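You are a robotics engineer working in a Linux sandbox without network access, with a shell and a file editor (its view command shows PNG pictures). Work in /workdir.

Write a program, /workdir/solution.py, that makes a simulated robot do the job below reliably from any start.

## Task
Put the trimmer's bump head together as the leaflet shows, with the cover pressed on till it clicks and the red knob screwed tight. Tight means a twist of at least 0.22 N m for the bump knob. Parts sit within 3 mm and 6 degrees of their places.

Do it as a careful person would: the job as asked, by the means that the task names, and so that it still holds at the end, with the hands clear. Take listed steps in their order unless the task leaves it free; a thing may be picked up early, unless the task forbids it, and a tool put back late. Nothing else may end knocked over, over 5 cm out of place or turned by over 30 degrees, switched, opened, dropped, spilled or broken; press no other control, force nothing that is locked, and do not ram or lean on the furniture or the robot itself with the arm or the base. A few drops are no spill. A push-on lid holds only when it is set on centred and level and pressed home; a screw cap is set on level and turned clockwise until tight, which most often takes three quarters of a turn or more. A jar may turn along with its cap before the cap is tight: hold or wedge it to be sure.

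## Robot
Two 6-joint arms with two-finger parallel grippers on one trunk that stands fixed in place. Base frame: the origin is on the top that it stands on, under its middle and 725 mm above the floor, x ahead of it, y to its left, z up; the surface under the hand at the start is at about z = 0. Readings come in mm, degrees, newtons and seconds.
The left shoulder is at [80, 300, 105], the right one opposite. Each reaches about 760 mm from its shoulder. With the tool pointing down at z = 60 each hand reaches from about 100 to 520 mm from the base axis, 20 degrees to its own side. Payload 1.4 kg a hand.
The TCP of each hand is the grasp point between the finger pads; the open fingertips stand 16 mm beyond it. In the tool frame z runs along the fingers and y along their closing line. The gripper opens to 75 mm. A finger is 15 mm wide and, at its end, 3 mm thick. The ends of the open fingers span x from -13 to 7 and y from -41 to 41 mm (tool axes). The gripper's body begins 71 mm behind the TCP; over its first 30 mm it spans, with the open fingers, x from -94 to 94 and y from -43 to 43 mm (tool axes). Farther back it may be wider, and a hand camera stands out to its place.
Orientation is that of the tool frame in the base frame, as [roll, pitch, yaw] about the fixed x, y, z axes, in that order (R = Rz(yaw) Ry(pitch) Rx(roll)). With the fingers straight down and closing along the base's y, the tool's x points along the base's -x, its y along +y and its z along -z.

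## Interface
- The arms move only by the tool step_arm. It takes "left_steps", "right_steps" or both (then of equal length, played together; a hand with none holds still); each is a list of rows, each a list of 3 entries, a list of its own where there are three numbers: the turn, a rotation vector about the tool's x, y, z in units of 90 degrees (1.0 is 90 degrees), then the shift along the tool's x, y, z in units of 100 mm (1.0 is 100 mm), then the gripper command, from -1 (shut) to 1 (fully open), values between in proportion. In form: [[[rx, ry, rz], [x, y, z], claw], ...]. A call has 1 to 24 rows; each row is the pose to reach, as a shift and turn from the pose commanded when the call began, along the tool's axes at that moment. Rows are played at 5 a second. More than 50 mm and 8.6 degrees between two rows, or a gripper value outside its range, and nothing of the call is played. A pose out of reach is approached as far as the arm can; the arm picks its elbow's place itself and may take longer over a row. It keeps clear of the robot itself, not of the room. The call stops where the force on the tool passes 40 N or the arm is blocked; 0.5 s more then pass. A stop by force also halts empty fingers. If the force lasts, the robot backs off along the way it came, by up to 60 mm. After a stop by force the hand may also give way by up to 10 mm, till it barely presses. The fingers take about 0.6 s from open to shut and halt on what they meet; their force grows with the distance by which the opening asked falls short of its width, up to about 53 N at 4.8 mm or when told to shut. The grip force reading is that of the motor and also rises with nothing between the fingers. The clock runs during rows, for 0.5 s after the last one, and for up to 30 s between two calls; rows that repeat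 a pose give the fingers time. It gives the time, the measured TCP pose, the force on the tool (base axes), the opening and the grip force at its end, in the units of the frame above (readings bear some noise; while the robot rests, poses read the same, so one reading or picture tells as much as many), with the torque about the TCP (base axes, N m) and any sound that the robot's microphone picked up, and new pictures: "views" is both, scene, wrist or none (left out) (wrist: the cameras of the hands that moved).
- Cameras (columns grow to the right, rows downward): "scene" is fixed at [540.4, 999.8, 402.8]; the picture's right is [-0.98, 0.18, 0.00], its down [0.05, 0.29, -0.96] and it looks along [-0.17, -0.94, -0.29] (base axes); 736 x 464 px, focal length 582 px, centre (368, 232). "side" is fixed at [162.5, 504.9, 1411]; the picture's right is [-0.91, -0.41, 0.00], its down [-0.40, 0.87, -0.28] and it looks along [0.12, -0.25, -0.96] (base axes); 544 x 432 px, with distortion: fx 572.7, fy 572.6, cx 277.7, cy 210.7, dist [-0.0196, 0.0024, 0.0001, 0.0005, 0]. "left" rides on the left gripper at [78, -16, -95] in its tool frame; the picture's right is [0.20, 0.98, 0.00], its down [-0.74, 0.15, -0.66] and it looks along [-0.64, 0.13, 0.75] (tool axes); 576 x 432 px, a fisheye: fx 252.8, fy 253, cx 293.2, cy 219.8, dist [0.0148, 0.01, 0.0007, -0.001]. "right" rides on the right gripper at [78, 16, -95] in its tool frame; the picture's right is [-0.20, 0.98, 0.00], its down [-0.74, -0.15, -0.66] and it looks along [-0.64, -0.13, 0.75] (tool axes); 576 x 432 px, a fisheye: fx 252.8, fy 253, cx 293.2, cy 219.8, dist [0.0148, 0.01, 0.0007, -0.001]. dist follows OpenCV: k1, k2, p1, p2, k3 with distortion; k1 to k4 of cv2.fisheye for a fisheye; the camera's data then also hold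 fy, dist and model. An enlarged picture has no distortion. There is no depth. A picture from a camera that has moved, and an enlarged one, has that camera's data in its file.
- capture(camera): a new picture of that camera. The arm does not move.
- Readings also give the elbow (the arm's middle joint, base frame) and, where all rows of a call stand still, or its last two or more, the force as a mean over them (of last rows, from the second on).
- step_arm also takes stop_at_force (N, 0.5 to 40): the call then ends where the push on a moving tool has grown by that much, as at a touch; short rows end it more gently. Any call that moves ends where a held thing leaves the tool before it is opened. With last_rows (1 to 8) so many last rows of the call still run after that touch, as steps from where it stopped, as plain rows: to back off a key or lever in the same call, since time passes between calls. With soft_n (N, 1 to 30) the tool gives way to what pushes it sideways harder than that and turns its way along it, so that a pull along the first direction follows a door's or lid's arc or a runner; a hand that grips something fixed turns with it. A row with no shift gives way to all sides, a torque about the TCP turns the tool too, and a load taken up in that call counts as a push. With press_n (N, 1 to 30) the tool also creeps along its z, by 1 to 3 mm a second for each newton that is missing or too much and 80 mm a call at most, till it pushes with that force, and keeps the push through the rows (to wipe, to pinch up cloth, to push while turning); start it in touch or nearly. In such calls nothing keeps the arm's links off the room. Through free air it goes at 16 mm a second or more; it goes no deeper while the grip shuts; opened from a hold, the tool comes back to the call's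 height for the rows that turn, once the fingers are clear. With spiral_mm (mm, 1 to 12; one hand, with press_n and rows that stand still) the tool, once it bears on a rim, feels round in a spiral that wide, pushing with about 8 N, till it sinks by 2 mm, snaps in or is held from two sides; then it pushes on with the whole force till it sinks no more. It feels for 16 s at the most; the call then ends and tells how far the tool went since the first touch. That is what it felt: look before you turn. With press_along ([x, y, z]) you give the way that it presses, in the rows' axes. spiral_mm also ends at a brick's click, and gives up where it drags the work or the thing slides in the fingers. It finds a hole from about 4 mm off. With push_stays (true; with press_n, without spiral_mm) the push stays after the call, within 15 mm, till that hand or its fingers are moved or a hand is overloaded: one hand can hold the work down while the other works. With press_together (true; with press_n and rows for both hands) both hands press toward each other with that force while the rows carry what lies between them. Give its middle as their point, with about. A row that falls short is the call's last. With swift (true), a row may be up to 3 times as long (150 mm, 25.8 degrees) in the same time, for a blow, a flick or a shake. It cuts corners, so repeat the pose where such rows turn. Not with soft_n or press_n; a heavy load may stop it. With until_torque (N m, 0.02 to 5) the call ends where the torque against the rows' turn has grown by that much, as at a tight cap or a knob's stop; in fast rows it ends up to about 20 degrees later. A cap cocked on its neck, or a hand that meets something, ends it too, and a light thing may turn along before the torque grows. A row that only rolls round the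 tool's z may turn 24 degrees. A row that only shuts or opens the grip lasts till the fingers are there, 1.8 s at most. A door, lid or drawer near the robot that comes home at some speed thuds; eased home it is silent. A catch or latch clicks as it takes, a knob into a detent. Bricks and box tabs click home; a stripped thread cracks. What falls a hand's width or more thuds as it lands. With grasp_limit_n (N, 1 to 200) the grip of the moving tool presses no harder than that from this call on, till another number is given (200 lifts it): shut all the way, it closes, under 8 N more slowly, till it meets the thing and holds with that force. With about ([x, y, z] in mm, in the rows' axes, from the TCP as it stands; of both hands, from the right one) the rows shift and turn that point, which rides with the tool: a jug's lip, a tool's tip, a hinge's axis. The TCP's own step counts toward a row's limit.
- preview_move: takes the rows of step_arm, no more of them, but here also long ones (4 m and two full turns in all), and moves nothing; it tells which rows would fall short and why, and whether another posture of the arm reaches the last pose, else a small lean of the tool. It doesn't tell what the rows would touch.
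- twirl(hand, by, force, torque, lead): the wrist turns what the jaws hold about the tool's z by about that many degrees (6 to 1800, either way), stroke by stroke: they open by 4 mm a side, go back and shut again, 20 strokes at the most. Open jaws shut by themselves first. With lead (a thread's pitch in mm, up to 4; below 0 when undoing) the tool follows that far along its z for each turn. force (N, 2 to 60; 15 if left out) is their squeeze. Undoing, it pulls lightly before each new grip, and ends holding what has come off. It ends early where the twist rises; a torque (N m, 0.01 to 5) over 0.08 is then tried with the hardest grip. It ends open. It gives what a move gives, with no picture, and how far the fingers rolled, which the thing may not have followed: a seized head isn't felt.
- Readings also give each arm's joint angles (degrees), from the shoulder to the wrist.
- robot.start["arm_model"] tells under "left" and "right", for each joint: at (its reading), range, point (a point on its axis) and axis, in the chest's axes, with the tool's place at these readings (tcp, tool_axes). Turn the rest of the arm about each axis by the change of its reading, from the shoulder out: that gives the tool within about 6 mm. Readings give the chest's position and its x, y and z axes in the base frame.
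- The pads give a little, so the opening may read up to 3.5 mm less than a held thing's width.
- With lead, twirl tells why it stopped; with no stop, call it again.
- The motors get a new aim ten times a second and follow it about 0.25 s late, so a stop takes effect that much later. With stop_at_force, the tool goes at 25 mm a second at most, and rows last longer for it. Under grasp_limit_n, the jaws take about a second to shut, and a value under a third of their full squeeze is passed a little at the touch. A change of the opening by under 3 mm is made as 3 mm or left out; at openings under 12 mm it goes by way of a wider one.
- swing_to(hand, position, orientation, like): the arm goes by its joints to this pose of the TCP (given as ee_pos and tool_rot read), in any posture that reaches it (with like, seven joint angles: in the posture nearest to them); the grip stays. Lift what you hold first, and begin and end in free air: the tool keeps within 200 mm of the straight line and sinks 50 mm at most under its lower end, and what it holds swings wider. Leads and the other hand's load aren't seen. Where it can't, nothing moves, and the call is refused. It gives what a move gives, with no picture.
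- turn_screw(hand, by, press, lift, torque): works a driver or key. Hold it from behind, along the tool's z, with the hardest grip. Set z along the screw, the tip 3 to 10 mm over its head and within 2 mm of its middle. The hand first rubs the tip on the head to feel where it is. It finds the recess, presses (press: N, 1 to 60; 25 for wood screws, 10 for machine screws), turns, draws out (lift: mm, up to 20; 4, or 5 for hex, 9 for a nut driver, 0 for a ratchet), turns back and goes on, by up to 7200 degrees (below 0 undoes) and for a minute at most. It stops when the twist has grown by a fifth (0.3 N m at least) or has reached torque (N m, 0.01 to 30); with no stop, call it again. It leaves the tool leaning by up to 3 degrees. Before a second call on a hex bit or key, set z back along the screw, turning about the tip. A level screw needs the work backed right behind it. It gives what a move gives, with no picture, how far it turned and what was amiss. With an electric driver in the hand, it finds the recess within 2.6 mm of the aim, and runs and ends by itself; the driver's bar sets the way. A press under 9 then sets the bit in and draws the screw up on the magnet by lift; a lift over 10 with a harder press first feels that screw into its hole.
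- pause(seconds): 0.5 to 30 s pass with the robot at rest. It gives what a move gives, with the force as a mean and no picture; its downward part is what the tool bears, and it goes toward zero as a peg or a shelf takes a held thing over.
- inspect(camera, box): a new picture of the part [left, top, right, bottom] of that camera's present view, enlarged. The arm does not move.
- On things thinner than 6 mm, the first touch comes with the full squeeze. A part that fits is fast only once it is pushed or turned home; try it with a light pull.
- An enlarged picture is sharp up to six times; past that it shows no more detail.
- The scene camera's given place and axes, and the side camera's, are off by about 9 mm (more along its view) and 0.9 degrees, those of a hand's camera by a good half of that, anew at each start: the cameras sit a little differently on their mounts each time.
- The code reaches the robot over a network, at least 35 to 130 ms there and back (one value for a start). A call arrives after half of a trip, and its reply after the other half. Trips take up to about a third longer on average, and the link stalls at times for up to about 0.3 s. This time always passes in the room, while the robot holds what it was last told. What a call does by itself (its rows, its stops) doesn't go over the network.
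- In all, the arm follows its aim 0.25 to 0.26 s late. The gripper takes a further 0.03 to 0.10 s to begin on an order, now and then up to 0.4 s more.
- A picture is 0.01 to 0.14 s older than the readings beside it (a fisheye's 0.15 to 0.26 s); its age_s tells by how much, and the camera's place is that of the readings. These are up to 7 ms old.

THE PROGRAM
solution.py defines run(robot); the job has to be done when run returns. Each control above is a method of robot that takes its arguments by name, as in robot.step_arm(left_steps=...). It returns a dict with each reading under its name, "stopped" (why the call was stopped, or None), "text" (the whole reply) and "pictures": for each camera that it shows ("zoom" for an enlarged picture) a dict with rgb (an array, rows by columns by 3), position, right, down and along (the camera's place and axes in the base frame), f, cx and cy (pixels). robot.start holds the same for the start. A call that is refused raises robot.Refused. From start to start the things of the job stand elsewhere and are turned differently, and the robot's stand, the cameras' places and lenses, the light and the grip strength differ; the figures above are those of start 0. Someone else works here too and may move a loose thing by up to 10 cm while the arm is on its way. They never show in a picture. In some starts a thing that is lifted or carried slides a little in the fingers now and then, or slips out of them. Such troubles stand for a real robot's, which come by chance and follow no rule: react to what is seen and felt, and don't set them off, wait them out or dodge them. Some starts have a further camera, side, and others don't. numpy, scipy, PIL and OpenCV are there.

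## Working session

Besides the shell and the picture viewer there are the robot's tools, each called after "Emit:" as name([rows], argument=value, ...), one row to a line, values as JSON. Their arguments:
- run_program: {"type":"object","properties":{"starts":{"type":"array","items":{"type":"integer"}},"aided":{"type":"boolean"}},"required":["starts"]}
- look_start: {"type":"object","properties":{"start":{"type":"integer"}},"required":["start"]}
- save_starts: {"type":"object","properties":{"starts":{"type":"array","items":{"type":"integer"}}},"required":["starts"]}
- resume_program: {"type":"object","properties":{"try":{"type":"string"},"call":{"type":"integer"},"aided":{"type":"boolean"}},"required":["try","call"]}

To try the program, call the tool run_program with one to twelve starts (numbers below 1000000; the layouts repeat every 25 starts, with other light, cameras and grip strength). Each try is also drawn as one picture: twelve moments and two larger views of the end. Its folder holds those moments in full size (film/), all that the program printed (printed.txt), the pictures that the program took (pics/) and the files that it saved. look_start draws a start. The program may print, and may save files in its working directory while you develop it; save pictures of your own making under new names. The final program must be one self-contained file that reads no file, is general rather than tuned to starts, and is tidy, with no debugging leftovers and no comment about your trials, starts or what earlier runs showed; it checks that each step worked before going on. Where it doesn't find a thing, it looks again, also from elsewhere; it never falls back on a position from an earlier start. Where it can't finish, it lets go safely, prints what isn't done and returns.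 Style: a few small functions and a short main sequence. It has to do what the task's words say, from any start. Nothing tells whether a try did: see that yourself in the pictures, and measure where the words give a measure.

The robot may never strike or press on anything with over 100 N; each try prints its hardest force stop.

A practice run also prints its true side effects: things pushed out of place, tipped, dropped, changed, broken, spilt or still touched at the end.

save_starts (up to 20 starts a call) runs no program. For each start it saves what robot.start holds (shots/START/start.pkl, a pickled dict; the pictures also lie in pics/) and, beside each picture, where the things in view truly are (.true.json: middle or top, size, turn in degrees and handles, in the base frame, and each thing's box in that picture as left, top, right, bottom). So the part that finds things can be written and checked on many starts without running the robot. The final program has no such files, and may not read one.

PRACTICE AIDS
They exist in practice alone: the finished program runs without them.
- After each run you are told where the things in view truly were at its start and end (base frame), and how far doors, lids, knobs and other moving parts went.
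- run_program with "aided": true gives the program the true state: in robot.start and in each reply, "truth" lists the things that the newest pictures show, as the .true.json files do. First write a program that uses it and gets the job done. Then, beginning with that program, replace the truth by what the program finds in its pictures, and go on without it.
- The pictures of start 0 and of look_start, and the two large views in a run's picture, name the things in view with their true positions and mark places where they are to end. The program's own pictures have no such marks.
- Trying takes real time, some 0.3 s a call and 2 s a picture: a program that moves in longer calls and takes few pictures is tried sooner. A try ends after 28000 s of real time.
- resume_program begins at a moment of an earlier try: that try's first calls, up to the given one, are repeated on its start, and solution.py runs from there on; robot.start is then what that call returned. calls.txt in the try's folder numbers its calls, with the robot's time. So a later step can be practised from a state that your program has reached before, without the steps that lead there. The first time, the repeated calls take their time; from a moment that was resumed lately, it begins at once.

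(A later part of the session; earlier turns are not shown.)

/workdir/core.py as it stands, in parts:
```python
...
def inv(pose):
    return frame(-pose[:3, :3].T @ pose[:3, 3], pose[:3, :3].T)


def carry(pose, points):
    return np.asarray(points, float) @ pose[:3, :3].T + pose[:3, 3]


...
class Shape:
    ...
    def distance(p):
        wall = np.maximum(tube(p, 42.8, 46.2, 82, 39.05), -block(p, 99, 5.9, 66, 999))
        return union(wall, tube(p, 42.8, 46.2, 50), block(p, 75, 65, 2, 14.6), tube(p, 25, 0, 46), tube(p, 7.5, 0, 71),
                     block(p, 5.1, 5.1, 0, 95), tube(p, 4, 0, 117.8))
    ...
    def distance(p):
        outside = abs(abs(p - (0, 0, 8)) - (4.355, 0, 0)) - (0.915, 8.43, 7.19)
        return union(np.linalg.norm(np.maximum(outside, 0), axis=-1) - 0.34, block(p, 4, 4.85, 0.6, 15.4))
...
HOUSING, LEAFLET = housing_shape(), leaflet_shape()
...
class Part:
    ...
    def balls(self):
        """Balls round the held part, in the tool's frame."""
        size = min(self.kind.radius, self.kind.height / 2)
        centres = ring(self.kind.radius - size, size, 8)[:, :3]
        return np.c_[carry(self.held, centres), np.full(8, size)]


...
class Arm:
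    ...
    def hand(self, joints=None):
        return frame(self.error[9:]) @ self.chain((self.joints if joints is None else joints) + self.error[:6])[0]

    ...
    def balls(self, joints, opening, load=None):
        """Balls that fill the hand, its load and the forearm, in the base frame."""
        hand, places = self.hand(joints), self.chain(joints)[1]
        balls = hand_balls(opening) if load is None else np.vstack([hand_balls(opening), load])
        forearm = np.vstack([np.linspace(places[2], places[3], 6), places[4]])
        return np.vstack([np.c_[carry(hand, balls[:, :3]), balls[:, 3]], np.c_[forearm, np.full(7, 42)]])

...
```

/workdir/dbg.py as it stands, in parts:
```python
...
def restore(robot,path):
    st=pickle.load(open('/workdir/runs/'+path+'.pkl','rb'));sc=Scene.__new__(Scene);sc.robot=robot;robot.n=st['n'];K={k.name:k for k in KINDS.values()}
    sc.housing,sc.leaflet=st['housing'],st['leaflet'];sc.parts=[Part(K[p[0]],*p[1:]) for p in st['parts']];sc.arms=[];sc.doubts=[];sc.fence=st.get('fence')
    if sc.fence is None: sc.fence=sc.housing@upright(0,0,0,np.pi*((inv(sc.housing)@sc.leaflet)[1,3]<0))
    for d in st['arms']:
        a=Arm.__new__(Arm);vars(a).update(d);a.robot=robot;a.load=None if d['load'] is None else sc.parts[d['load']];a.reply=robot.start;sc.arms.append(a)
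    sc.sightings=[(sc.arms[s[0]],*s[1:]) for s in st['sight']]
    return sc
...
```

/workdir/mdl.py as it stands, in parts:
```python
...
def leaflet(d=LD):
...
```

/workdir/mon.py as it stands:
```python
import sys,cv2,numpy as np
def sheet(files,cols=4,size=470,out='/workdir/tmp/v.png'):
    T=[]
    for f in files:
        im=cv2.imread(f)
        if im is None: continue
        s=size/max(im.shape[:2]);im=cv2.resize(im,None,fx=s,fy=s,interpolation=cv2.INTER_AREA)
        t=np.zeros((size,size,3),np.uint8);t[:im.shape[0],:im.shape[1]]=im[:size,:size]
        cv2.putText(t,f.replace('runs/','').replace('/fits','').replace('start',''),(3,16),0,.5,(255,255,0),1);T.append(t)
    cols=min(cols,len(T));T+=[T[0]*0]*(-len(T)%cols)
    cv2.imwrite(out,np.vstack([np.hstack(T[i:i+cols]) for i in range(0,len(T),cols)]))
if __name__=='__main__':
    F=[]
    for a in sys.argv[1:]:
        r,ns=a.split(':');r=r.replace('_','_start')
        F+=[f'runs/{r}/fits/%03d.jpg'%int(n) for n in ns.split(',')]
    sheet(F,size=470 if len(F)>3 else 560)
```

View /workdir/tmp/v.png

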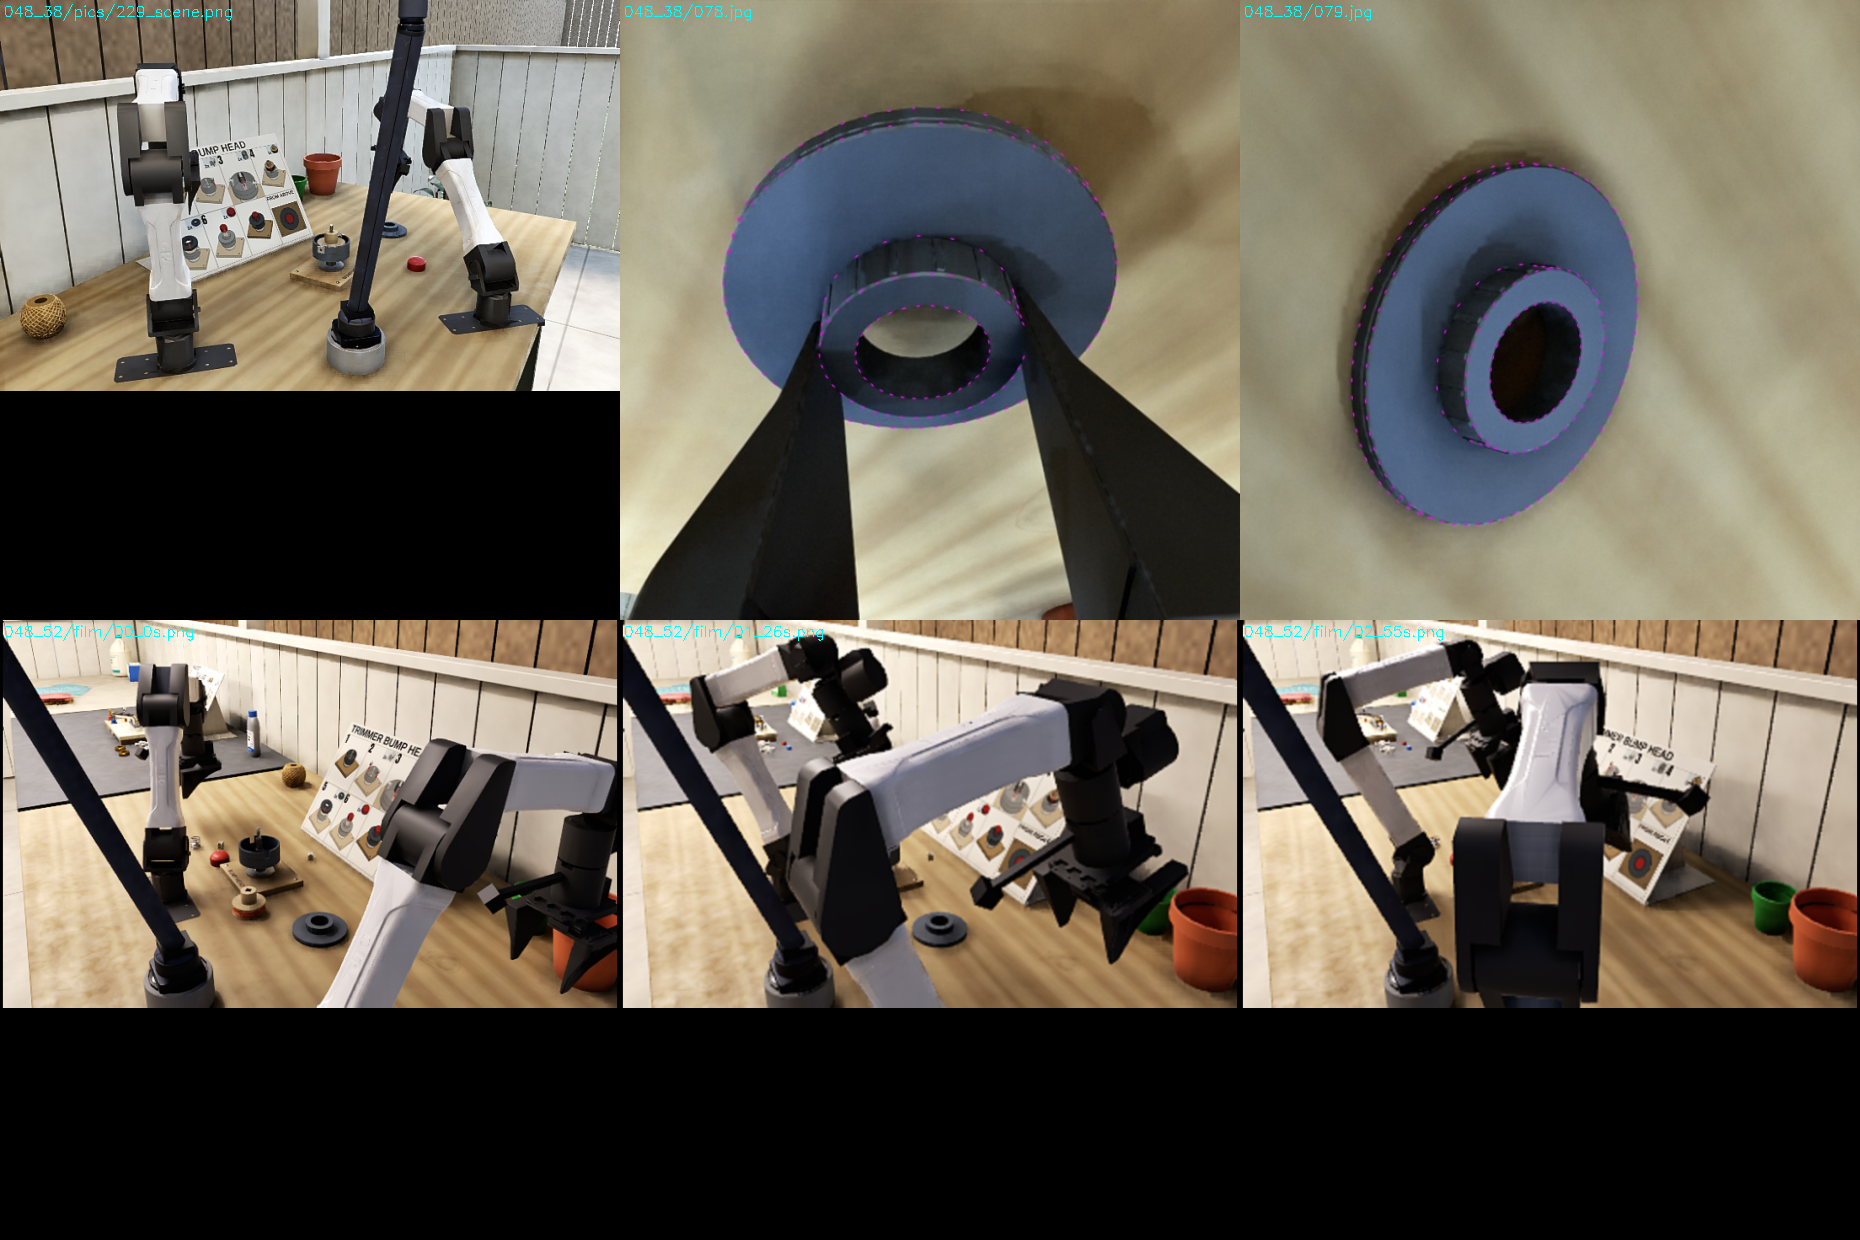

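```bash
cd /workdir; grep -E "^\[(3[2-9]|40)\]" runs/048_start52/dbg.txt | cut -c1-130 | sed 's/  */ /g'; cat > t34.py <<'E'
import dbg,core,pickle,glob,numpy as np,sys,json
from core import *
class R: start={};n=0
for f in sorted(glob.glob('runs/048_start52/hover*.pkl'),key=lambda f:int(f.split('_')[-1][:-4])):
    sc=dbg.restore(R(),f[5:-4]);a=[a for a in sc.arms if a.load][0]
    b=a.balls(a.joints,a.width+18);print(f[-13:],a.hand()[:3,3],'leaflet room',(LEAFLET.distance(carry(inv(sc.leaflet),b[:,:3]))-b[:,3]).min().round(),sc.leaflet[:3,3])
E
python3 t34.py; python3 - <<'E'
import mon,glob
mon.sheet(sorted(glob.glob('runs/048_start52/film/*.png'))[3:9],cols=3,size=620)
E
```

```text
[32] fit eyelet 0.52/1.00 [387.2 304.5 -0.1] moved [-0.6 1.6 -0.1] [ 0.1 0.1 -0. ] even 0.53
[32] move eyelet left 18 6.0 True [254.5 237.6 66. ]
[33] fit eyelet 0.04/1.00 [395.8 297.9 0. ] moved [ 8.6 -6.6 0.1] [-0. 0. 1.] even 0.04
[33] FAILED the eyelet isn't where it was
[33] saved clear 84 real 325
[34] fit eyelet 0.21/1.00 [368.2 417.6 0.1] moved [24.2 10.6 0.1] [ -0.1 -0.2 -57.9] even 0.13
[35] fit eyelet 0.00/0.00 [312.3 246.8 0. ] moved [-10.7 -19.2 0. ] [ 0. 0. -90.] even 0.00
[36] fit eyelet 0.49/1.00 [410.8 251.9 1.9] moved [0.8 6.9 1.9] [ 0.2 0. -18.8] even 0.58
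[37] fit eyelet 0.59/1.00 [412.5 248.6 -0.1] moved [ 1.7 -3.3 -0.1] [-0. 0. -0.1] even 0.59
[37] move eyelet left 18 6.0 True [254.5 237.6 66. ]
[38] fit eyelet 0.63/1.00 [412.3 247.6 -0.7] moved [-0.2 -0.9 -0.7] [-0.1 0.1 -0.2] even 0.65
[39] fit eyelet 0.63/1.00 [412.2 247.4 -0.8] moved [-0.1 -0.3 -0.1] [-0.1 0. 0.1] even 0.65
[40] fit eyelet 0.56/0.63 [408.2 246.4 11.1] moved [-0.3 -0.6 -0.6] [ 0. 0.4 -0.4] even 0.56
[40] held across 0.9 deeper 0.4
[40] saved hover 101 real 367
/hover_60.pkl [222.9 461.9  49. ] leaflet room 184.0 [548.5 248.9  -1.4]
hover_101.pkl [407.3 247.5  32.6] leaflet room 23.0 [548.5 248.9  -1.4]
hover_129.pkl [172.3 493.3  49.6] leaflet room 226.0 [548.5 248.9  -1.4]
hover_172.pkl [179.3 165.5  70.4] leaflet room 234.0 [548.5 248.9  -1.4]
hover_204.pkl [265.1  45.8  49.8] leaflet room 148.0 [548.5 248.9  -1.4]
hover_234.pkl [196.7 386.8  44.9] leaflet room 204.0 [548.5 248.9  -1.4]
```

View /workdir/tmp/v.png

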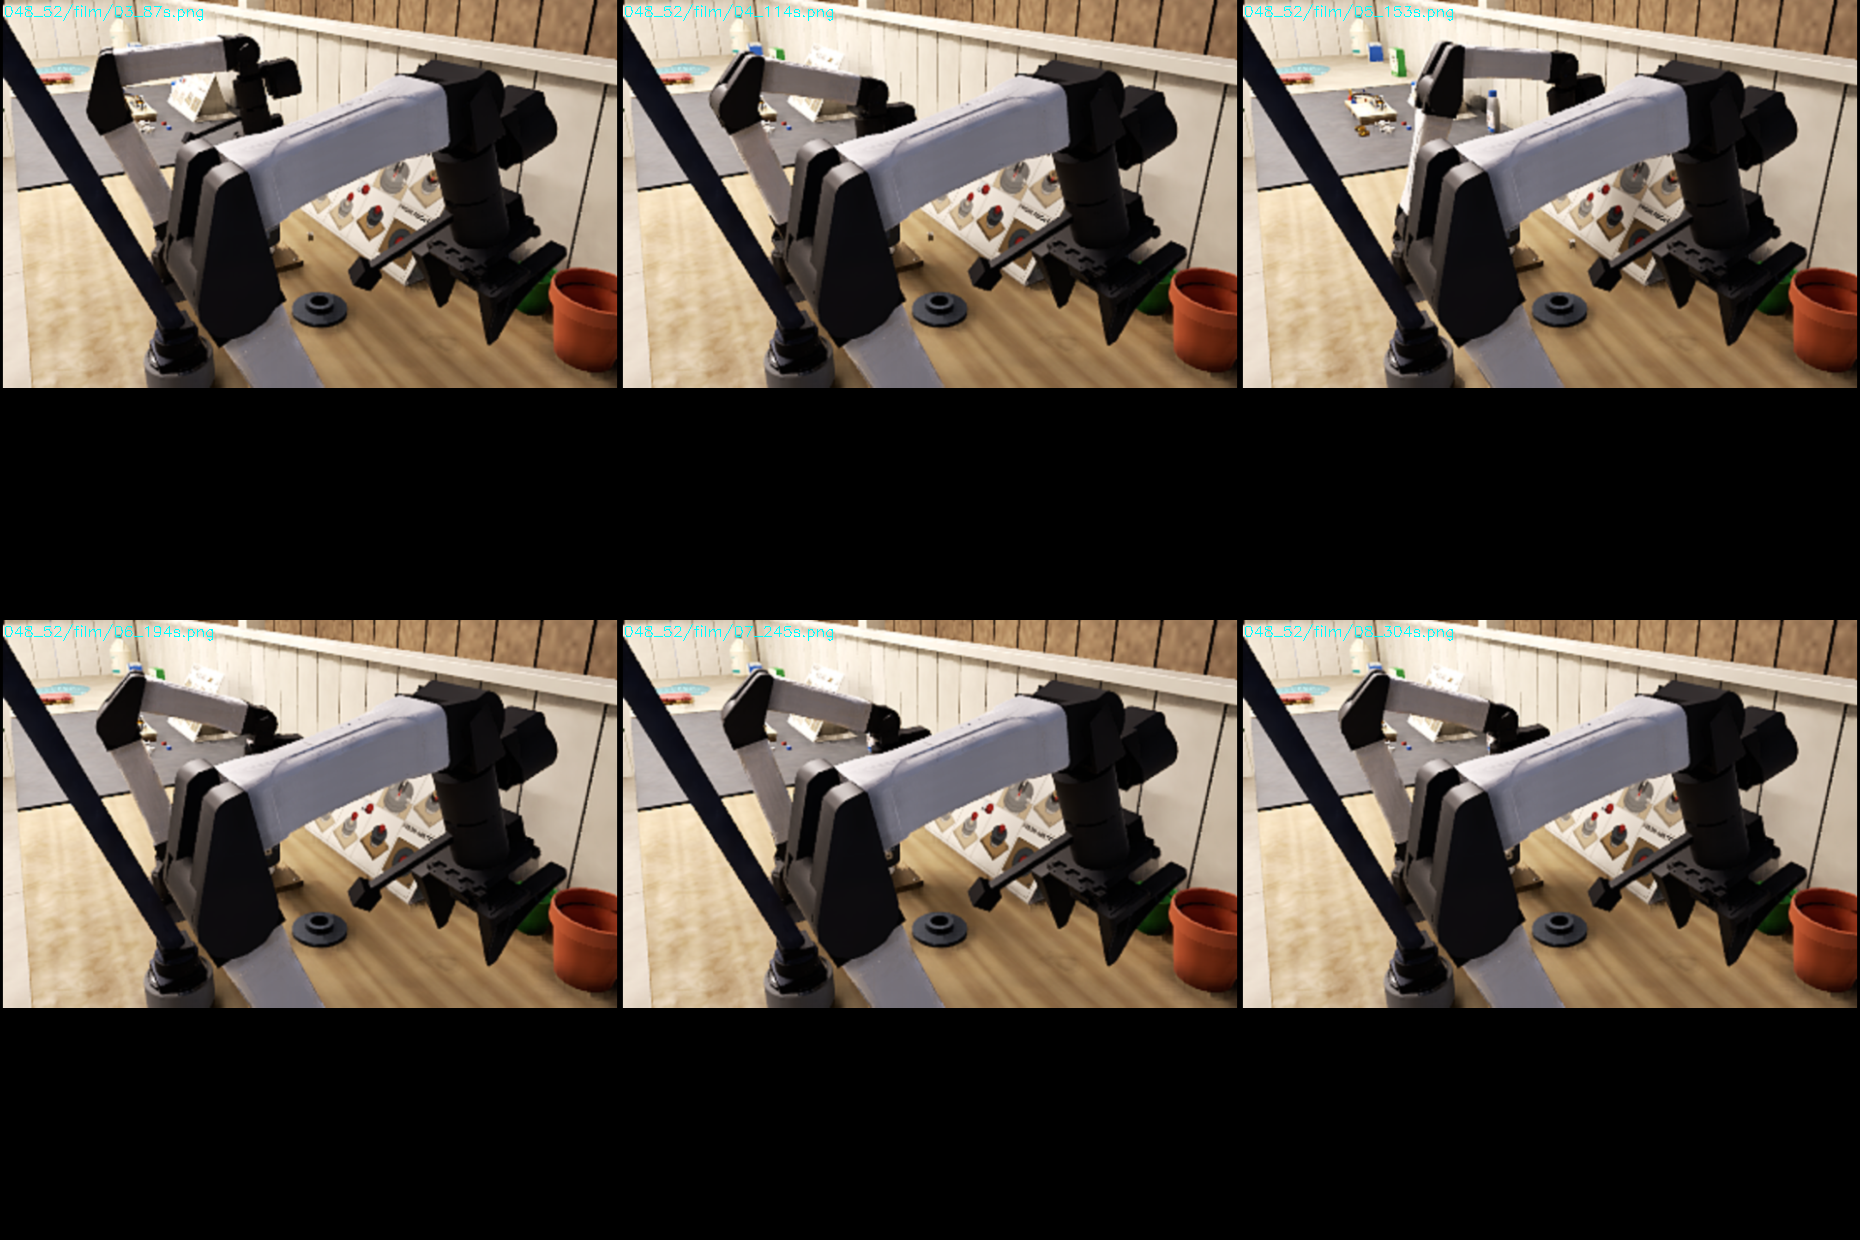

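```bash
cd /workdir && wc -l src/*.py && cat src/a_geo.py src/b_shapes.py src/c_vision.py
```

```text
   70 src/a_geo.py
  199 src/b_shapes.py
  199 src/c_vision.py
  176 src/d_arm.py
  169 src/e_scene.py
   99 src/f_find.py
  147 src/g_plan.py
   78 src/h_hand.py
  252 src/i_fit.py
   84 src/j_main.py
 1473 total
"""Assembles the trimmer's bump head: eyelets, spring, spool, cover and knob. Lengths in mm, angles in radians."""
from contextlib import suppress
from dataclasses import dataclass
from itertools import islice

import cv2
import numpy as np
from scipy.optimize import least_squares
from scipy.spatial.transform import Rotation


class Failed(Exception):
    """A step did not work out."""


# ------------------------------------------------------------------ poses

def turn(vector):
    return cv2.Rodrigues(np.array(vector, float))[0]


def rotvec(matrix):
    return Rotation.from_matrix(matrix[:3, :3]).as_rotvec()


def frame(place=(0, 0, 0), axes=np.eye(3)):
    pose = np.eye(4)
    pose[:3, :3], pose[:3, 3] = axes, place
    return pose


def upright(x, y, z, yaw=0.0):
    return frame((x, y, z), turn((0, 0, yaw)))


def pointing(place, heading, tilt=0.0, roll=0.0):
    """A tool pose: fingers down, leaning by tilt toward heading, then rolled about the fingers."""
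    return frame(place, turn((0, 0, heading)) @ turn((0, -tilt, 0)) @ turn((0, 0, roll)) @ np.diag([-1, 1, -1]))


def inv(pose):
    return frame(-pose[:3, :3].T @ pose[:3, 3], pose[:3, :3].T)


def carry(pose, points):
    return np.asarray(points, float) @ pose[:3, :3].T + pose[:3, 3]


def raised(pose, height):
    return frame((0, 0, height)) @ pose


def nudged(pose, delta):
    """The pose shifted and turned about its own origin, along the base axes."""
    return frame(pose[:3, 3] + delta[:3], turn(delta[3:]) @ pose[:3, :3])


def gap(start, goal):
    """The nudge that takes start to goal."""
    return np.r_[goal[:3, 3] - start[:3, 3], rotvec(goal[:3, :3] @ start[:3, :3].T)]


def yaw_of(pose):
    return np.arctan2(-pose[0, 1], pose[1, 1])


def wrap(angle, period=2 * np.pi):
    return (angle + period / 2) % period - period / 2


# ------------------------------------------------------------------ shapes

def line(a, b, n):
    """Samples of a straight edge: rows of point and direction."""
    a, b = np.array(a, float), np.array(b, float)
    points = a + np.outer((np.arange(n) + 1) / (n + 1), b - a)
    return np.c_[points, np.tile((b - a) / np.linalg.norm(b - a), (n, 1))]


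def ring(radius, z, n, x=0.0, y=0.0):
    angle = (np.arange(n) + 0.5) * 2 * np.pi / n
    c, s = np.cos(angle), np.sin(angle)
    return np.c_[x + radius * c, y + radius * s, np.full(n, z), -s, c, np.zeros(n)]


def quartered(*edges):
    """The edges and their mirror images in x and in y."""
    return np.vstack([np.vstack(edges) * (sx, sy, 1, sx, sy, 1) for sx in (1, -1) for sy in (1, -1)])


def oblong(half_x, half_y, z, n):
    return quartered(line((half_x, 0, z), (half_x, half_y, z), n), line((0, half_y, z), (half_x, half_y, z), n))


def tube(p, radius, low, high, bore=-np.inf):
    """How far the points are from an upright cylinder or tube; below 0 inside."""
    r, z = np.hypot(p[..., 0], p[..., 1]), p[..., 2]
    return np.maximum(np.maximum(bore - r, r - radius), np.maximum(low - z, z - high))


def block(p, half_x, half_y, low, high):
    sideways = np.maximum(abs(p[..., 0]) - half_x, abs(p[..., 1]) - half_y)
    return np.maximum(sideways, np.maximum(low - p[..., 2], p[..., 2] - high))


def union(*distances):
    return np.minimum.reduce(distances)


def rod(radius, axis):
    """Samples of a round edge or flank: rows of point on its axis, direction and radius."""
    return np.c_[axis, np.full(len(axis), radius)]


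def flank(radius, low, high, n):
    return rod(radius, line((0, 0, low), (0, 0, high), n))


class Shape:
    """Sharp edges, rods and a distance function, in a thing's own frame."""

    def __init__(self, edges, rods, distance):
        self.edges, self.rods = np.vstack([np.zeros((0, 6)), *edges]), np.vstack([np.zeros((0, 7)), *rods])
        self.distance = distance
        self.middle = np.vstack([self.edges[:, :3], self.rods[:, :3]]).mean(axis=0)

    def outline(self, eye):
        """The edges and the rods' silhouettes as seen from eye."""
        points, along, radius = np.hsplit(self.rods, [3, 6])
        across = np.cross(along, eye - points)
        reach = np.linalg.norm(across, axis=1, keepdims=True) + 1e-9
        lean = np.minimum(radius / reach, 1)
        sides = [np.c_[points + radius / reach * (np.cross(across, along) * lean + sign * across * np.sqrt(1 - lean ** 2)), along]
                 for sign in (1, -1)]
        return np.vstack([self.edges, *sides])


def housing_shape():
    rim = np.vstack([ring(42.9, 82, 96), ring(38.95, 82, 96)])
    slot = [line((x, 5.77, 66), (x, 5.77, 82), 6) for x in (38.52, 42.51)]
    slot += [line((x, 5.77, 66), (x + 0.4, 0, 66), 2) for x in (38.52, 42.51)] + [line((38.52, 5.77, 82), (42.51, 5.77, 82), 3)]
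    edges = [rim[abs(rim[:, 1]) > 7.5], ring(42.9, 46.2, 48), ring(2.85, 118.3, 12), oblong(5.1, 5.1, 95, 2),
             oblong(75, 65, 14.6, 8), oblong(75, 65, 2, 4),
             quartered(*slot, ring(4, 16.6, 8, 63, 53), line((5.1, 5.1, 71), (5.1, 5.1, 95), 8))]

    def distance(p):
        wall = np.maximum(tube(p, 42.8, 46.2, 82, 39.05), -block(p, 99, 5.9, 66, 999))
        return union(wall, tube(p, 42.8, 46.2, 50), block(p, 75, 65, 2, 14.6), tube(p, 25, 0, 46), tube(p, 7.5, 0, 71),
                     block(p, 5.1, 5.1, 0, 95), tube(p, 4, 0, 117.8))
    return Shape(edges, [flank(42.9, 46.2, 82, 8), flank(4.14, 98, 117, 6)], distance)


def leaflet_shape():
    edges = [line((u, 0, 0), (u, 320, 0), 14) for u in (-210, 210)]
    edges += [line((-210, v, 0), (210, v, 0), 20) for v in (0, 147, 285, 320)]
    edges += [line((u, 7, 0), (u, 285, 0), 12) for u in (-101, 0, 101)]
    edges = np.vstack([*edges, oblong(46.5, 41, 0, 3) + (152.5, 66, 0, 0, 0, 0), ring(30, 0, 12, 152.5, 66)])
    slope = turn((np.radians(55), 0, 0))
    edges = np.c_[edges[:, :3] @ slope.T + (0, -96, 2), edges[:, 3:] @ slope.T]
    return Shape([edges], [], lambda p: np.maximum(block(p, 210, 97, 0, 265), (p - (0, -96, 2)) @ slope[:, 2] + 1))


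def eyelet_shape():
    hole = ring(2.76, 0, 12)[:, [2, 0, 1, 5, 3, 4]] + (5.86, 0, 8, 0, 0, 0)
    core = quartered(*(line((0, 4.95, z), (3.05, 4.95, z), 3) for z in (0.5, 15.5)))
    flange = [line((x, 0, z), (x, 8.43, z), 5) for x in (3.44, 5.27) for z in (0.81, 15.19)]
    flange += [line((x, 8.43, 0.81), (x, 8.43, 15.19), 8) for x in (3.44, 5.27)]
    flange += [line((2.85, 8.43, z), (5.85, 8.43, z), 2) for z in (0.81, 15.19)]

    def distance(p):
        outside = abs(abs(p - (0, 0, 8)) - (4.355, 0, 0)) - (0.915, 8.43, 7.19)
        return union(np.linalg.norm(np.maximum(outside, 0), axis=-1) - 0.34, block(p, 4, 4.85, 0.6, 15.4))
    return Shape([core, hole, hole * (-1, 1, 1, -1, 1, 1)], [rod(0.39, quartered(*flange))], distance)


def spring_shape():
    wire = [rod(1.05, ring(10.33, z, 40)) for z in (1.92, 22.08)]
    return Shape([], [*wire, flank(11.08, 2, 22, 8)], lambda p: tube(p, 10.6, 1.5, 22.5, 9.9))


def spool_shape():
    edges = [ring(31.85, 3.56, 48), ring(31.85, 22.88, 48), ring(14.86, 22.88, 16), ring(14.86, 47, 32), oblong(5.37, 5.37, 47, 3)]
    return Shape(edges, [flank(14.86, 22.88, 47, 6)], lambda p: union(tube(p, 31.4, 3.8, 22.6), tube(p, 14.6, 0, 46.7)))


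def cover_shape():
    edges = [ring(49.6, 1.1, 64), ring(49.3, 7.9, 64), ring(24.65, 7.9, 20), ring(24.65, 22, 40), ring(16.1, 22, 32)]
    return Shape(edges, [flank(24.65, 7.9, 22, 3)], lambda p: union(tube(p, 49, 1.4, 7.6, 16.3), tube(p, 24.35, 1.4, 21.7, 16.3)))


def knob_shape():
    return Shape([ring(21.57, 0.5, 48), ring(21.22, 17, 48)], [flank(21.57, 0.5, 17, 8)],
                 lambda p: np.maximum(tube(p, 20.9, 0.8, 26), np.linalg.norm(p + (0, 0, 3), axis=-1) - 28.6))


def finger_shape(opening):
    """The edges of the fingers that their camera sees, and the hand as a solid."""
    edges = np.vstack([line((6.8, 3.12, 15.4), (7.0, 7.82, -11.6), 14), line((7.0, 7.82, -11.6), (7.15, 15.67, -30.6), 12),
                       line((2.5, 0, 15), (-4.65, 0, 15), 8), line((-4.65, 0, 15), (-37.3, 0.86, -22.6), 16),
                       line((6.8, 0.3, 16.2), (6.8, 2.8, 16.2), 3)]) + (0, opening / 2, 0, 0, 0, 0)

    def distance(p):
        x, y, up = p[..., 0], abs(p[..., 1]) - opening / 2, 16 - p[..., 2]
        finger = np.maximum.reduce([-y, y - 3 - np.maximum(0.175 * up, 0.415 * up - 6.6), x - 7, -4.5 - 0.87 * up - x, -up, up - 72])
        return union(finger - 0.7, block(p + (41, 0, 0), 54, opening / 2 + 32, -89, -52))
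    return Shape([edges, edges * (1, -1, 1, 1, -1, 1)], [], distance)


def hand_balls(opening):
    """Balls (x, y, z, radius) that fill the fingers and, with room to spare, the gripper and its camera."""
    balls = [(x, opening / 2 + r, 16 - up, r)
             for up, r in ((1.6, 1.6), (7, 2.2), (14, 2.8), (22, 3.5), (32, 5), (44, 8), (58, 12), (70, 17))
             for x in np.linspace(7 - r, r - 4.7 - 0.87 * up, 4)]
    balls += [(x, y, -87, 23) for x in (-78, -50, -22, 4) for y in (9, 27)]
    balls += [(-44, 0, -120, 42), (-44, 0, -160, 42), (45, 8, -115, 20), (83, 16, -104, 26)]
    return np.vstack([balls, np.array(balls) * (1, -1, 1, 1)])


def closed_shape():
    """The housing with the spool in it and the cover on."""
    cover, lift = cover_shape(), (0, 0, 76.5)
    edges = [HOUSING.edges, cover.edges + (*lift, 0, 0, 0), ring(14.86, 101.3, 32), oblong(5.37, 5.37, 101.3, 3)]
    return Shape(edges, [HOUSING.rods], lambda p: union(HOUSING.distance(p), cover.distance(p - lift), tube(p, 14.6, 54, 101)))


HOUSING, LEAFLET = housing_shape(), leaflet_shape()
CLOSED = closed_shape()
MAST = Shape([ring(50, 0, 8)], [], lambda p: union(tube(p, 62, 0, 125), tube(p, 42, 0, 999)))
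FENCE = Shape([line((-400, 440, 0), (400, 440, 0), 8)], [], lambda p: 400 - p[..., 1])  # with its ledge, behind the housing
FOOT = Shape([ring(40, 0, 8)], [], lambda p: union(block(p, 36, 102, 0, 14), tube(p, 55, 0, 145)))


@dataclass(eq=False)
class Kind:
    name: str
    shape: Shape
    radius: float
    height: float
    symmetry: int  # how often it looks the same in a full turn
    grips: list  # of (the hand's heading on it, its width there, the fingertips' height, how far short of home they stop)
    entry: float  # the height of its foot where it begins to meet the assembly
    seat: float  # the height of its foot when it is set in
    sinks: float = 0.0  # how much deeper it is then pressed or screwed
    sketch: np.ndarray = None  # a few edges that show from afar
    ledges: tuple = ()  # heights at which its foot can come to stand on the way down


ROUND = 24
EYELET = Kind("eyelet", eyelet_shape(), 10, 16, 2, [(0, 18, 9, 9), (np.pi / 2, 12, 5, 0)], 82, 66)
SPRING = Kind("spring", spring_shape(), 11, 24, ROUND, [(0, 22, 10, 0)], 118.5, 50, ledges=(118.3, 95, 71, 50))
SPOOL = Kind("spool", spool_shape(), 31, 47, 4, [(k * np.pi / 12, 29, 31, 0) for k in range(6)], 118.5, 54.3, 0,
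             np.vstack([ring(31.85, 22, 24), ring(14.86, 47, 12)]))
COVER = Kind("cover", cover_shape(), 49, 22.5, ROUND, [(0, 50, 12, 0)], 118.5, 78, 1.5, np.vstack([ring(49.3, 6, 32), ring(16.1, 22, 12)]))
KNOB = Kind("knob", knob_shape(), 21, 26, ROUND, [(0, 41, 7, 0)], 118.5, 108, 7, ring(21.4, 11, 24))


@dataclass(eq=False)
class Part:
    kind: Kind
    pose: np.ndarray = None  # in the base frame, while it lies somewhere known
    held: np.ndarray = None  # in the tool's frame, while it is in a hand
    width: float = 0.0  # the opening at which it is held
    home: bool = False

    def balls(self):
        """Balls round the held part, in the tool's frame."""
        size = min(self.kind.radius, self.kind.height / 2)
        centres = ring(self.kind.radius - size, size, 8)[:, :3]
        return np.c_[carry(self.held, centres), np.full(8, size)]
# ------------------------------------------------------------------ fitting shapes to pictures

RAY_STEPS = np.r_[0.05, np.arange(0.6, 12, 0.8), np.arange(12, 130, 2.0)]
DIRECTIONS = np.float32([(np.cos(angle), np.sin(angle)) for angle in np.arange(12) * np.pi / 12])


class Picture:
    def __init__(self, data, pose=None):
        self.rgb, self.size = data["rgb"], np.array(data["rgb"].shape[1::-1])
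        self.focal = np.array([data["f"], data.get("fy", data["f"])])
        self.centre = np.array([data["cx"], data["cy"]]) - 0.5
        self.bend = [*data["dist"][::-1], 1] if data.get("model") == "fisheye" else None
        axes = Rotation.from_matrix(np.array([data["right"], data["down"], data["along"]]).T).as_matrix()
        self.pose = frame(data["position"], axes) if pose is None else pose
        self.cache = {}

    def project(self, points):
        c = (np.asarray(points, float) - self.pose[:3, 3]) @ self.pose[:3, :3]
        r = np.hypot(c[..., 0], c[..., 1]) + 1e-9
        if self.bend:
            angle = np.arctan2(r, c[..., 2])
            bent = angle * np.polyval(self.bend, np.minimum(angle, 1.5) ** 2)
        else:
            bent = r / np.maximum(c[..., 2], 1e-3)
        return c[..., :2] * (bent / r)[..., None] * self.focal + self.centre

    def covers(self, pixels, margin=3):
        inside = np.all((pixels >= margin) & (pixels < self.size - 1 - margin), axis=-1)
        circle = 1.1 * self.focal[0] if self.bend else np.inf
        return inside & (np.linalg.norm(pixels - self.centre, axis=-1) < circle - margin)

    def scale(self, point):
        """Pixels per mm at this point."""
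        pixels = self.project(point + np.vstack([np.zeros(3), self.pose[:3, :2].T]))
        return np.sqrt(np.prod(np.linalg.norm(pixels[1:] - pixels[0], axis=1)))

    def slopes(self, blur):
        """The colour gradient, relative to the brightness nearby."""
        blur = round(max(blur, 0.7) * 4) / 4
        if blur not in self.cache:
            smooth = cv2.GaussianBlur(np.log(self.rgb.astype(np.float32) + 25), (0, 0), blur)
            self.cache[blur] = [cv2.Sobel(smooth, cv2.CV_32F, *d, scale=blur / 8) for d in ((1, 0), (0, 1))]
        return self.cache[blur]


def sample(image, pixels):
    pixels = np.asarray(pixels, np.float32)
    return cv2.remap(image, pixels[..., 0], pixels[..., 1], cv2.INTER_LINEAR, borderMode=cv2.BORDER_REPLICATE)


def hidden(points, eye, solids, steps=RAY_STEPS):
    """Which points lie behind one of the solids, each a (shape, pose)."""
    towards = eye - points
    rays = points[:, None] + steps[:, None] * (towards / np.linalg.norm(towards, axis=1)[:, None])[:, None]
    result = np.zeros(len(points), bool)
    for shape, pose in solids:
        result |= (shape.distance(carry(inv(pose), rays)) < 0).any(axis=1)
    return result


def visible_edges(picture, shape, pose, others):
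    eye = picture.pose[:3, 3]
    edges = shape.outline(carry(inv(pose), eye))
    edges = edges[picture.covers(picture.project(carry(pose, edges[:, :3])))]
    return edges[~hidden(carry(pose, edges[:, :3]), eye, others)]


def drawn(picture, edges, pose):
    """Pixels and unit normals of edge samples."""
    pixels = picture.project(carry(pose, edges[:, :3]))
    along = picture.project(carry(pose, edges[:, :3] + 0.1 * edges[:, 3:])) - pixels
    along /= np.linalg.norm(along, axis=1)[:, None] + 1e-9
    return pixels, along[:, ::-1] * (1, -1)


def direction_index(normals):
    return np.round(np.arctan2(normals[..., 1], normals[..., 0]) * 12 / np.pi).astype(int) % 12


def edge_strength(gx, gy, normals):
    """0 to 1: how clearly an edge with this normal runs through a place."""
    across = np.linalg.norm(gx * normals[..., :1] + gy * normals[..., 1:], axis=-1)
    along = np.linalg.norm(gy * normals[..., :1] - gx * normals[..., 1:], axis=-1)
    net = np.maximum(across - 1.5 * along, 0)
    return net / (net + 0.05)


def nearest_edges(picture, pixels, normals, reach):
    """For each sample the offset along its normal to the likeliest edge, and that edge's strength."""
    steps = np.linspace(-2 * reach, 2 * reach, 2 * int(min(4 * reach, 20)) + 1)
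    path = pixels[:, None] + steps[:, None] * normals[:, None]
    tangent = normals[:, None, ::-1] * (1, -1)
    gx, gy = (sum(sample(g, path + k * tangent) for k in (-1.5, 0, 1.5)) / 3 for g in picture.slopes(min(reach / 3, 2.5)))
    strength = edge_strength(gx, gy, normals[:, None])
    left, mid, right = strength[:, :-2], strength[:, 1:-1], strength[:, 2:]
    merit = mid * ((mid >= left) & (mid > right)) * np.exp(-0.5 * (steps[1:-1] / reach) ** 2)
    pick = np.arange(len(pixels)), merit.argmax(axis=1)
    fraction = 0.5 * (right - left)[pick] / np.maximum((2 * mid - left - right)[pick], 1e-9)
    offsets = steps[1:-1][pick[1]] + np.clip(fraction, -0.5, 0.5) * (steps[1] - steps[0])
    return offsets, mid[pick] * (merit[pick] > 0)


@dataclass
class Fit:
    score: float
    share: float  # how much of the outline isn't hidden by other things
    pose: np.ndarray
    information: np.ndarray


def refine(picture, shape, pose, spread, others, reach=2.0, prior=None):
    """Pulls the shape's edges onto the picture's from up to reach mm. spread: how far the prior pose is trusted."""
    prior = pose if prior is None else prior
    stiffness = np.diag(1 / np.square(spread))
    scale = picture.scale(carry(pose, shape.middle))
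    for pixel_reach in np.geomspace(max(reach * scale, 1), max(0.25 * scale, 1), 5):
        edges = visible_edges(picture, shape, pose, [(shape, pose), *others] if others is not None else [])
        if len(edges) < 15:
            return Fit(0.0, 0.0, pose, np.zeros((6, 6)))
        for _ in range(3):
            pixels, normals = drawn(picture, edges, pose)
            offsets, strength = nearest_edges(picture, pixels, normals, pixel_reach)
            rates = np.array([((picture.project(carry(nudged(pose, d), edges[:, :3])) - pixels) * normals).sum(1) * 1e3
                              for d in np.eye(6) * 1e-3]).T
            step, noise = np.zeros(6), max(pixel_reach, 0.3 * scale)
            for _ in range(4):
                agreement = strength / (1 + ((offsets - rates @ step) / (0.7 * pixel_reach)) ** 2) ** 2
                information = rates.T @ (rates * agreement[:, None]) / noise ** 2
                pull = rates.T @ (agreement * offsets) / noise ** 2 + stiffness @ gap(pose, prior)
                step = np.linalg.solve(information + stiffness, pull)
            pose = nudged(pose, step)
    whole = edges if others is None else visible_edges(picture, shape, pose, [(shape, pose)])
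    return Fit(agreement.mean(), min(len(edges) / max(len(whole), 1), 1), pose, information)


def slid(picture, shape, pose, shift):
    """The pose moved in its level so that its image moves by shift."""
    point = carry(pose, shape.middle)
    goal, move = picture.project(point) + shift, np.zeros(6)
    for _ in range(4):
        here, *beside = picture.project(point + move[:3] + [(0, 0, 0), (1, 0, 0), (0, 1, 0)])
        move[:2] += np.linalg.lstsq((beside - here).T, goal - here, rcond=None)[0]
    return nudged(pose, move)


def search(picture, shape, poses, span, others, grain):
    """Slides the outline of each pose over the picture by up to span mm; the poses found, best first."""
    scale = picture.scale(carry(poses[0], shape.middle))
    stride = max(1, round(grain * scale))
    gx, gy = (g[::stride, ::stride] for g in picture.slopes(0.6 * stride))
    pad = int(span * scale / stride) + 1
    layers = [np.pad(cv2.GaussianBlur(edge_strength(gx, gy, normal), (0, 0), 0.7), pad) for normal in DIRECTIONS]
    found = []
    for pose in poses:
        edges = visible_edges(picture, shape, pose, [(shape, pose), *others] if others is not None else [])
        pixels, normals = drawn(picture, edges, pose)
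        cells = (pixels / stride + 0.5).astype(int).clip(0, np.array(gx.shape[1::-1]) - 1)
        total = np.zeros((2 * pad + 1, 2 * pad + 1), np.float32)
        for (u, v), index in zip(cells, direction_index(normals)):
            total += layers[index][v:v + 2 * pad + 1, u:u + 2 * pad + 1]
        shift = (np.array(np.unravel_index(total.argmax(), total.shape)[::-1]) - pad) * stride
        found.append((total.max() / max(len(edges), 30), slid(picture, shape, pose, shift)))
    return [pose for _, pose in sorted(found, key=lambda entry: -entry[0])]


def locate(picture, shape, guess, span, spread, others, yaws=(0,), heights=(0,), grain=0.8):
    """The best fit of the shape within span mm of the guess."""
    poses = [nudged(guess, np.array([0, 0, z, 0, 0, yaw])) for z in heights for yaw in yaws]
    fits = [refine(picture, shape, pose, spread, others, 2.5 * grain)
            for pose in search(picture, shape, poses, span, others, grain)[:3]]
    return max(fits, key=lambda fit: fit.score * fit.share)


def sweep(picture, edges, places, slack=1):
    """How well the edges fit the picture, give or take slack pixels, at each place (x, y, yaw) on the table."""
    gx, gy = picture.slopes(0.7)
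    window = np.ones((2 * slack + 1,) * 2)
    layers = np.array([cv2.GaussianBlur(cv2.dilate(edge_strength(gx, gy, normal), window), (0, 0), 0.8) for normal in DIRECTIONS])
    layers -= cv2.GaussianBlur(layers.mean(axis=0), (0, 0), 2 + slack)
    scores = []
    for batch in np.array_split(places, len(places) // 3000 + 1):
        axes = Rotation.from_euler("z", -batch[:, 2:]).as_matrix()
        points = edges[:, :3] @ axes + (batch * (1, 1, 0))[:, None]
        pixels = picture.project(points)
        along = picture.project(points + edges[:, 3:] @ axes) - pixels
        u, v = (pixels + 0.5).astype(int).clip(0, picture.size - 1).transpose(2, 0, 1)
        scores.append((layers[direction_index(along[..., ::-1] * (1, -1)), v, u] * picture.covers(pixels)).mean(axis=1))
    return np.concatenate(scores)


def peaks(places, scores, apart, count):
    """The indices of the best places that lie this far apart."""
    found, scores = [], scores.copy()
    while len(found) < count and np.isfinite(scores).any():
        found.append(scores.argmax())
        scores[np.linalg.norm(places[:, :2] - places[found[-1], :2], axis=1) < apart] = -np.inf
    return found
```

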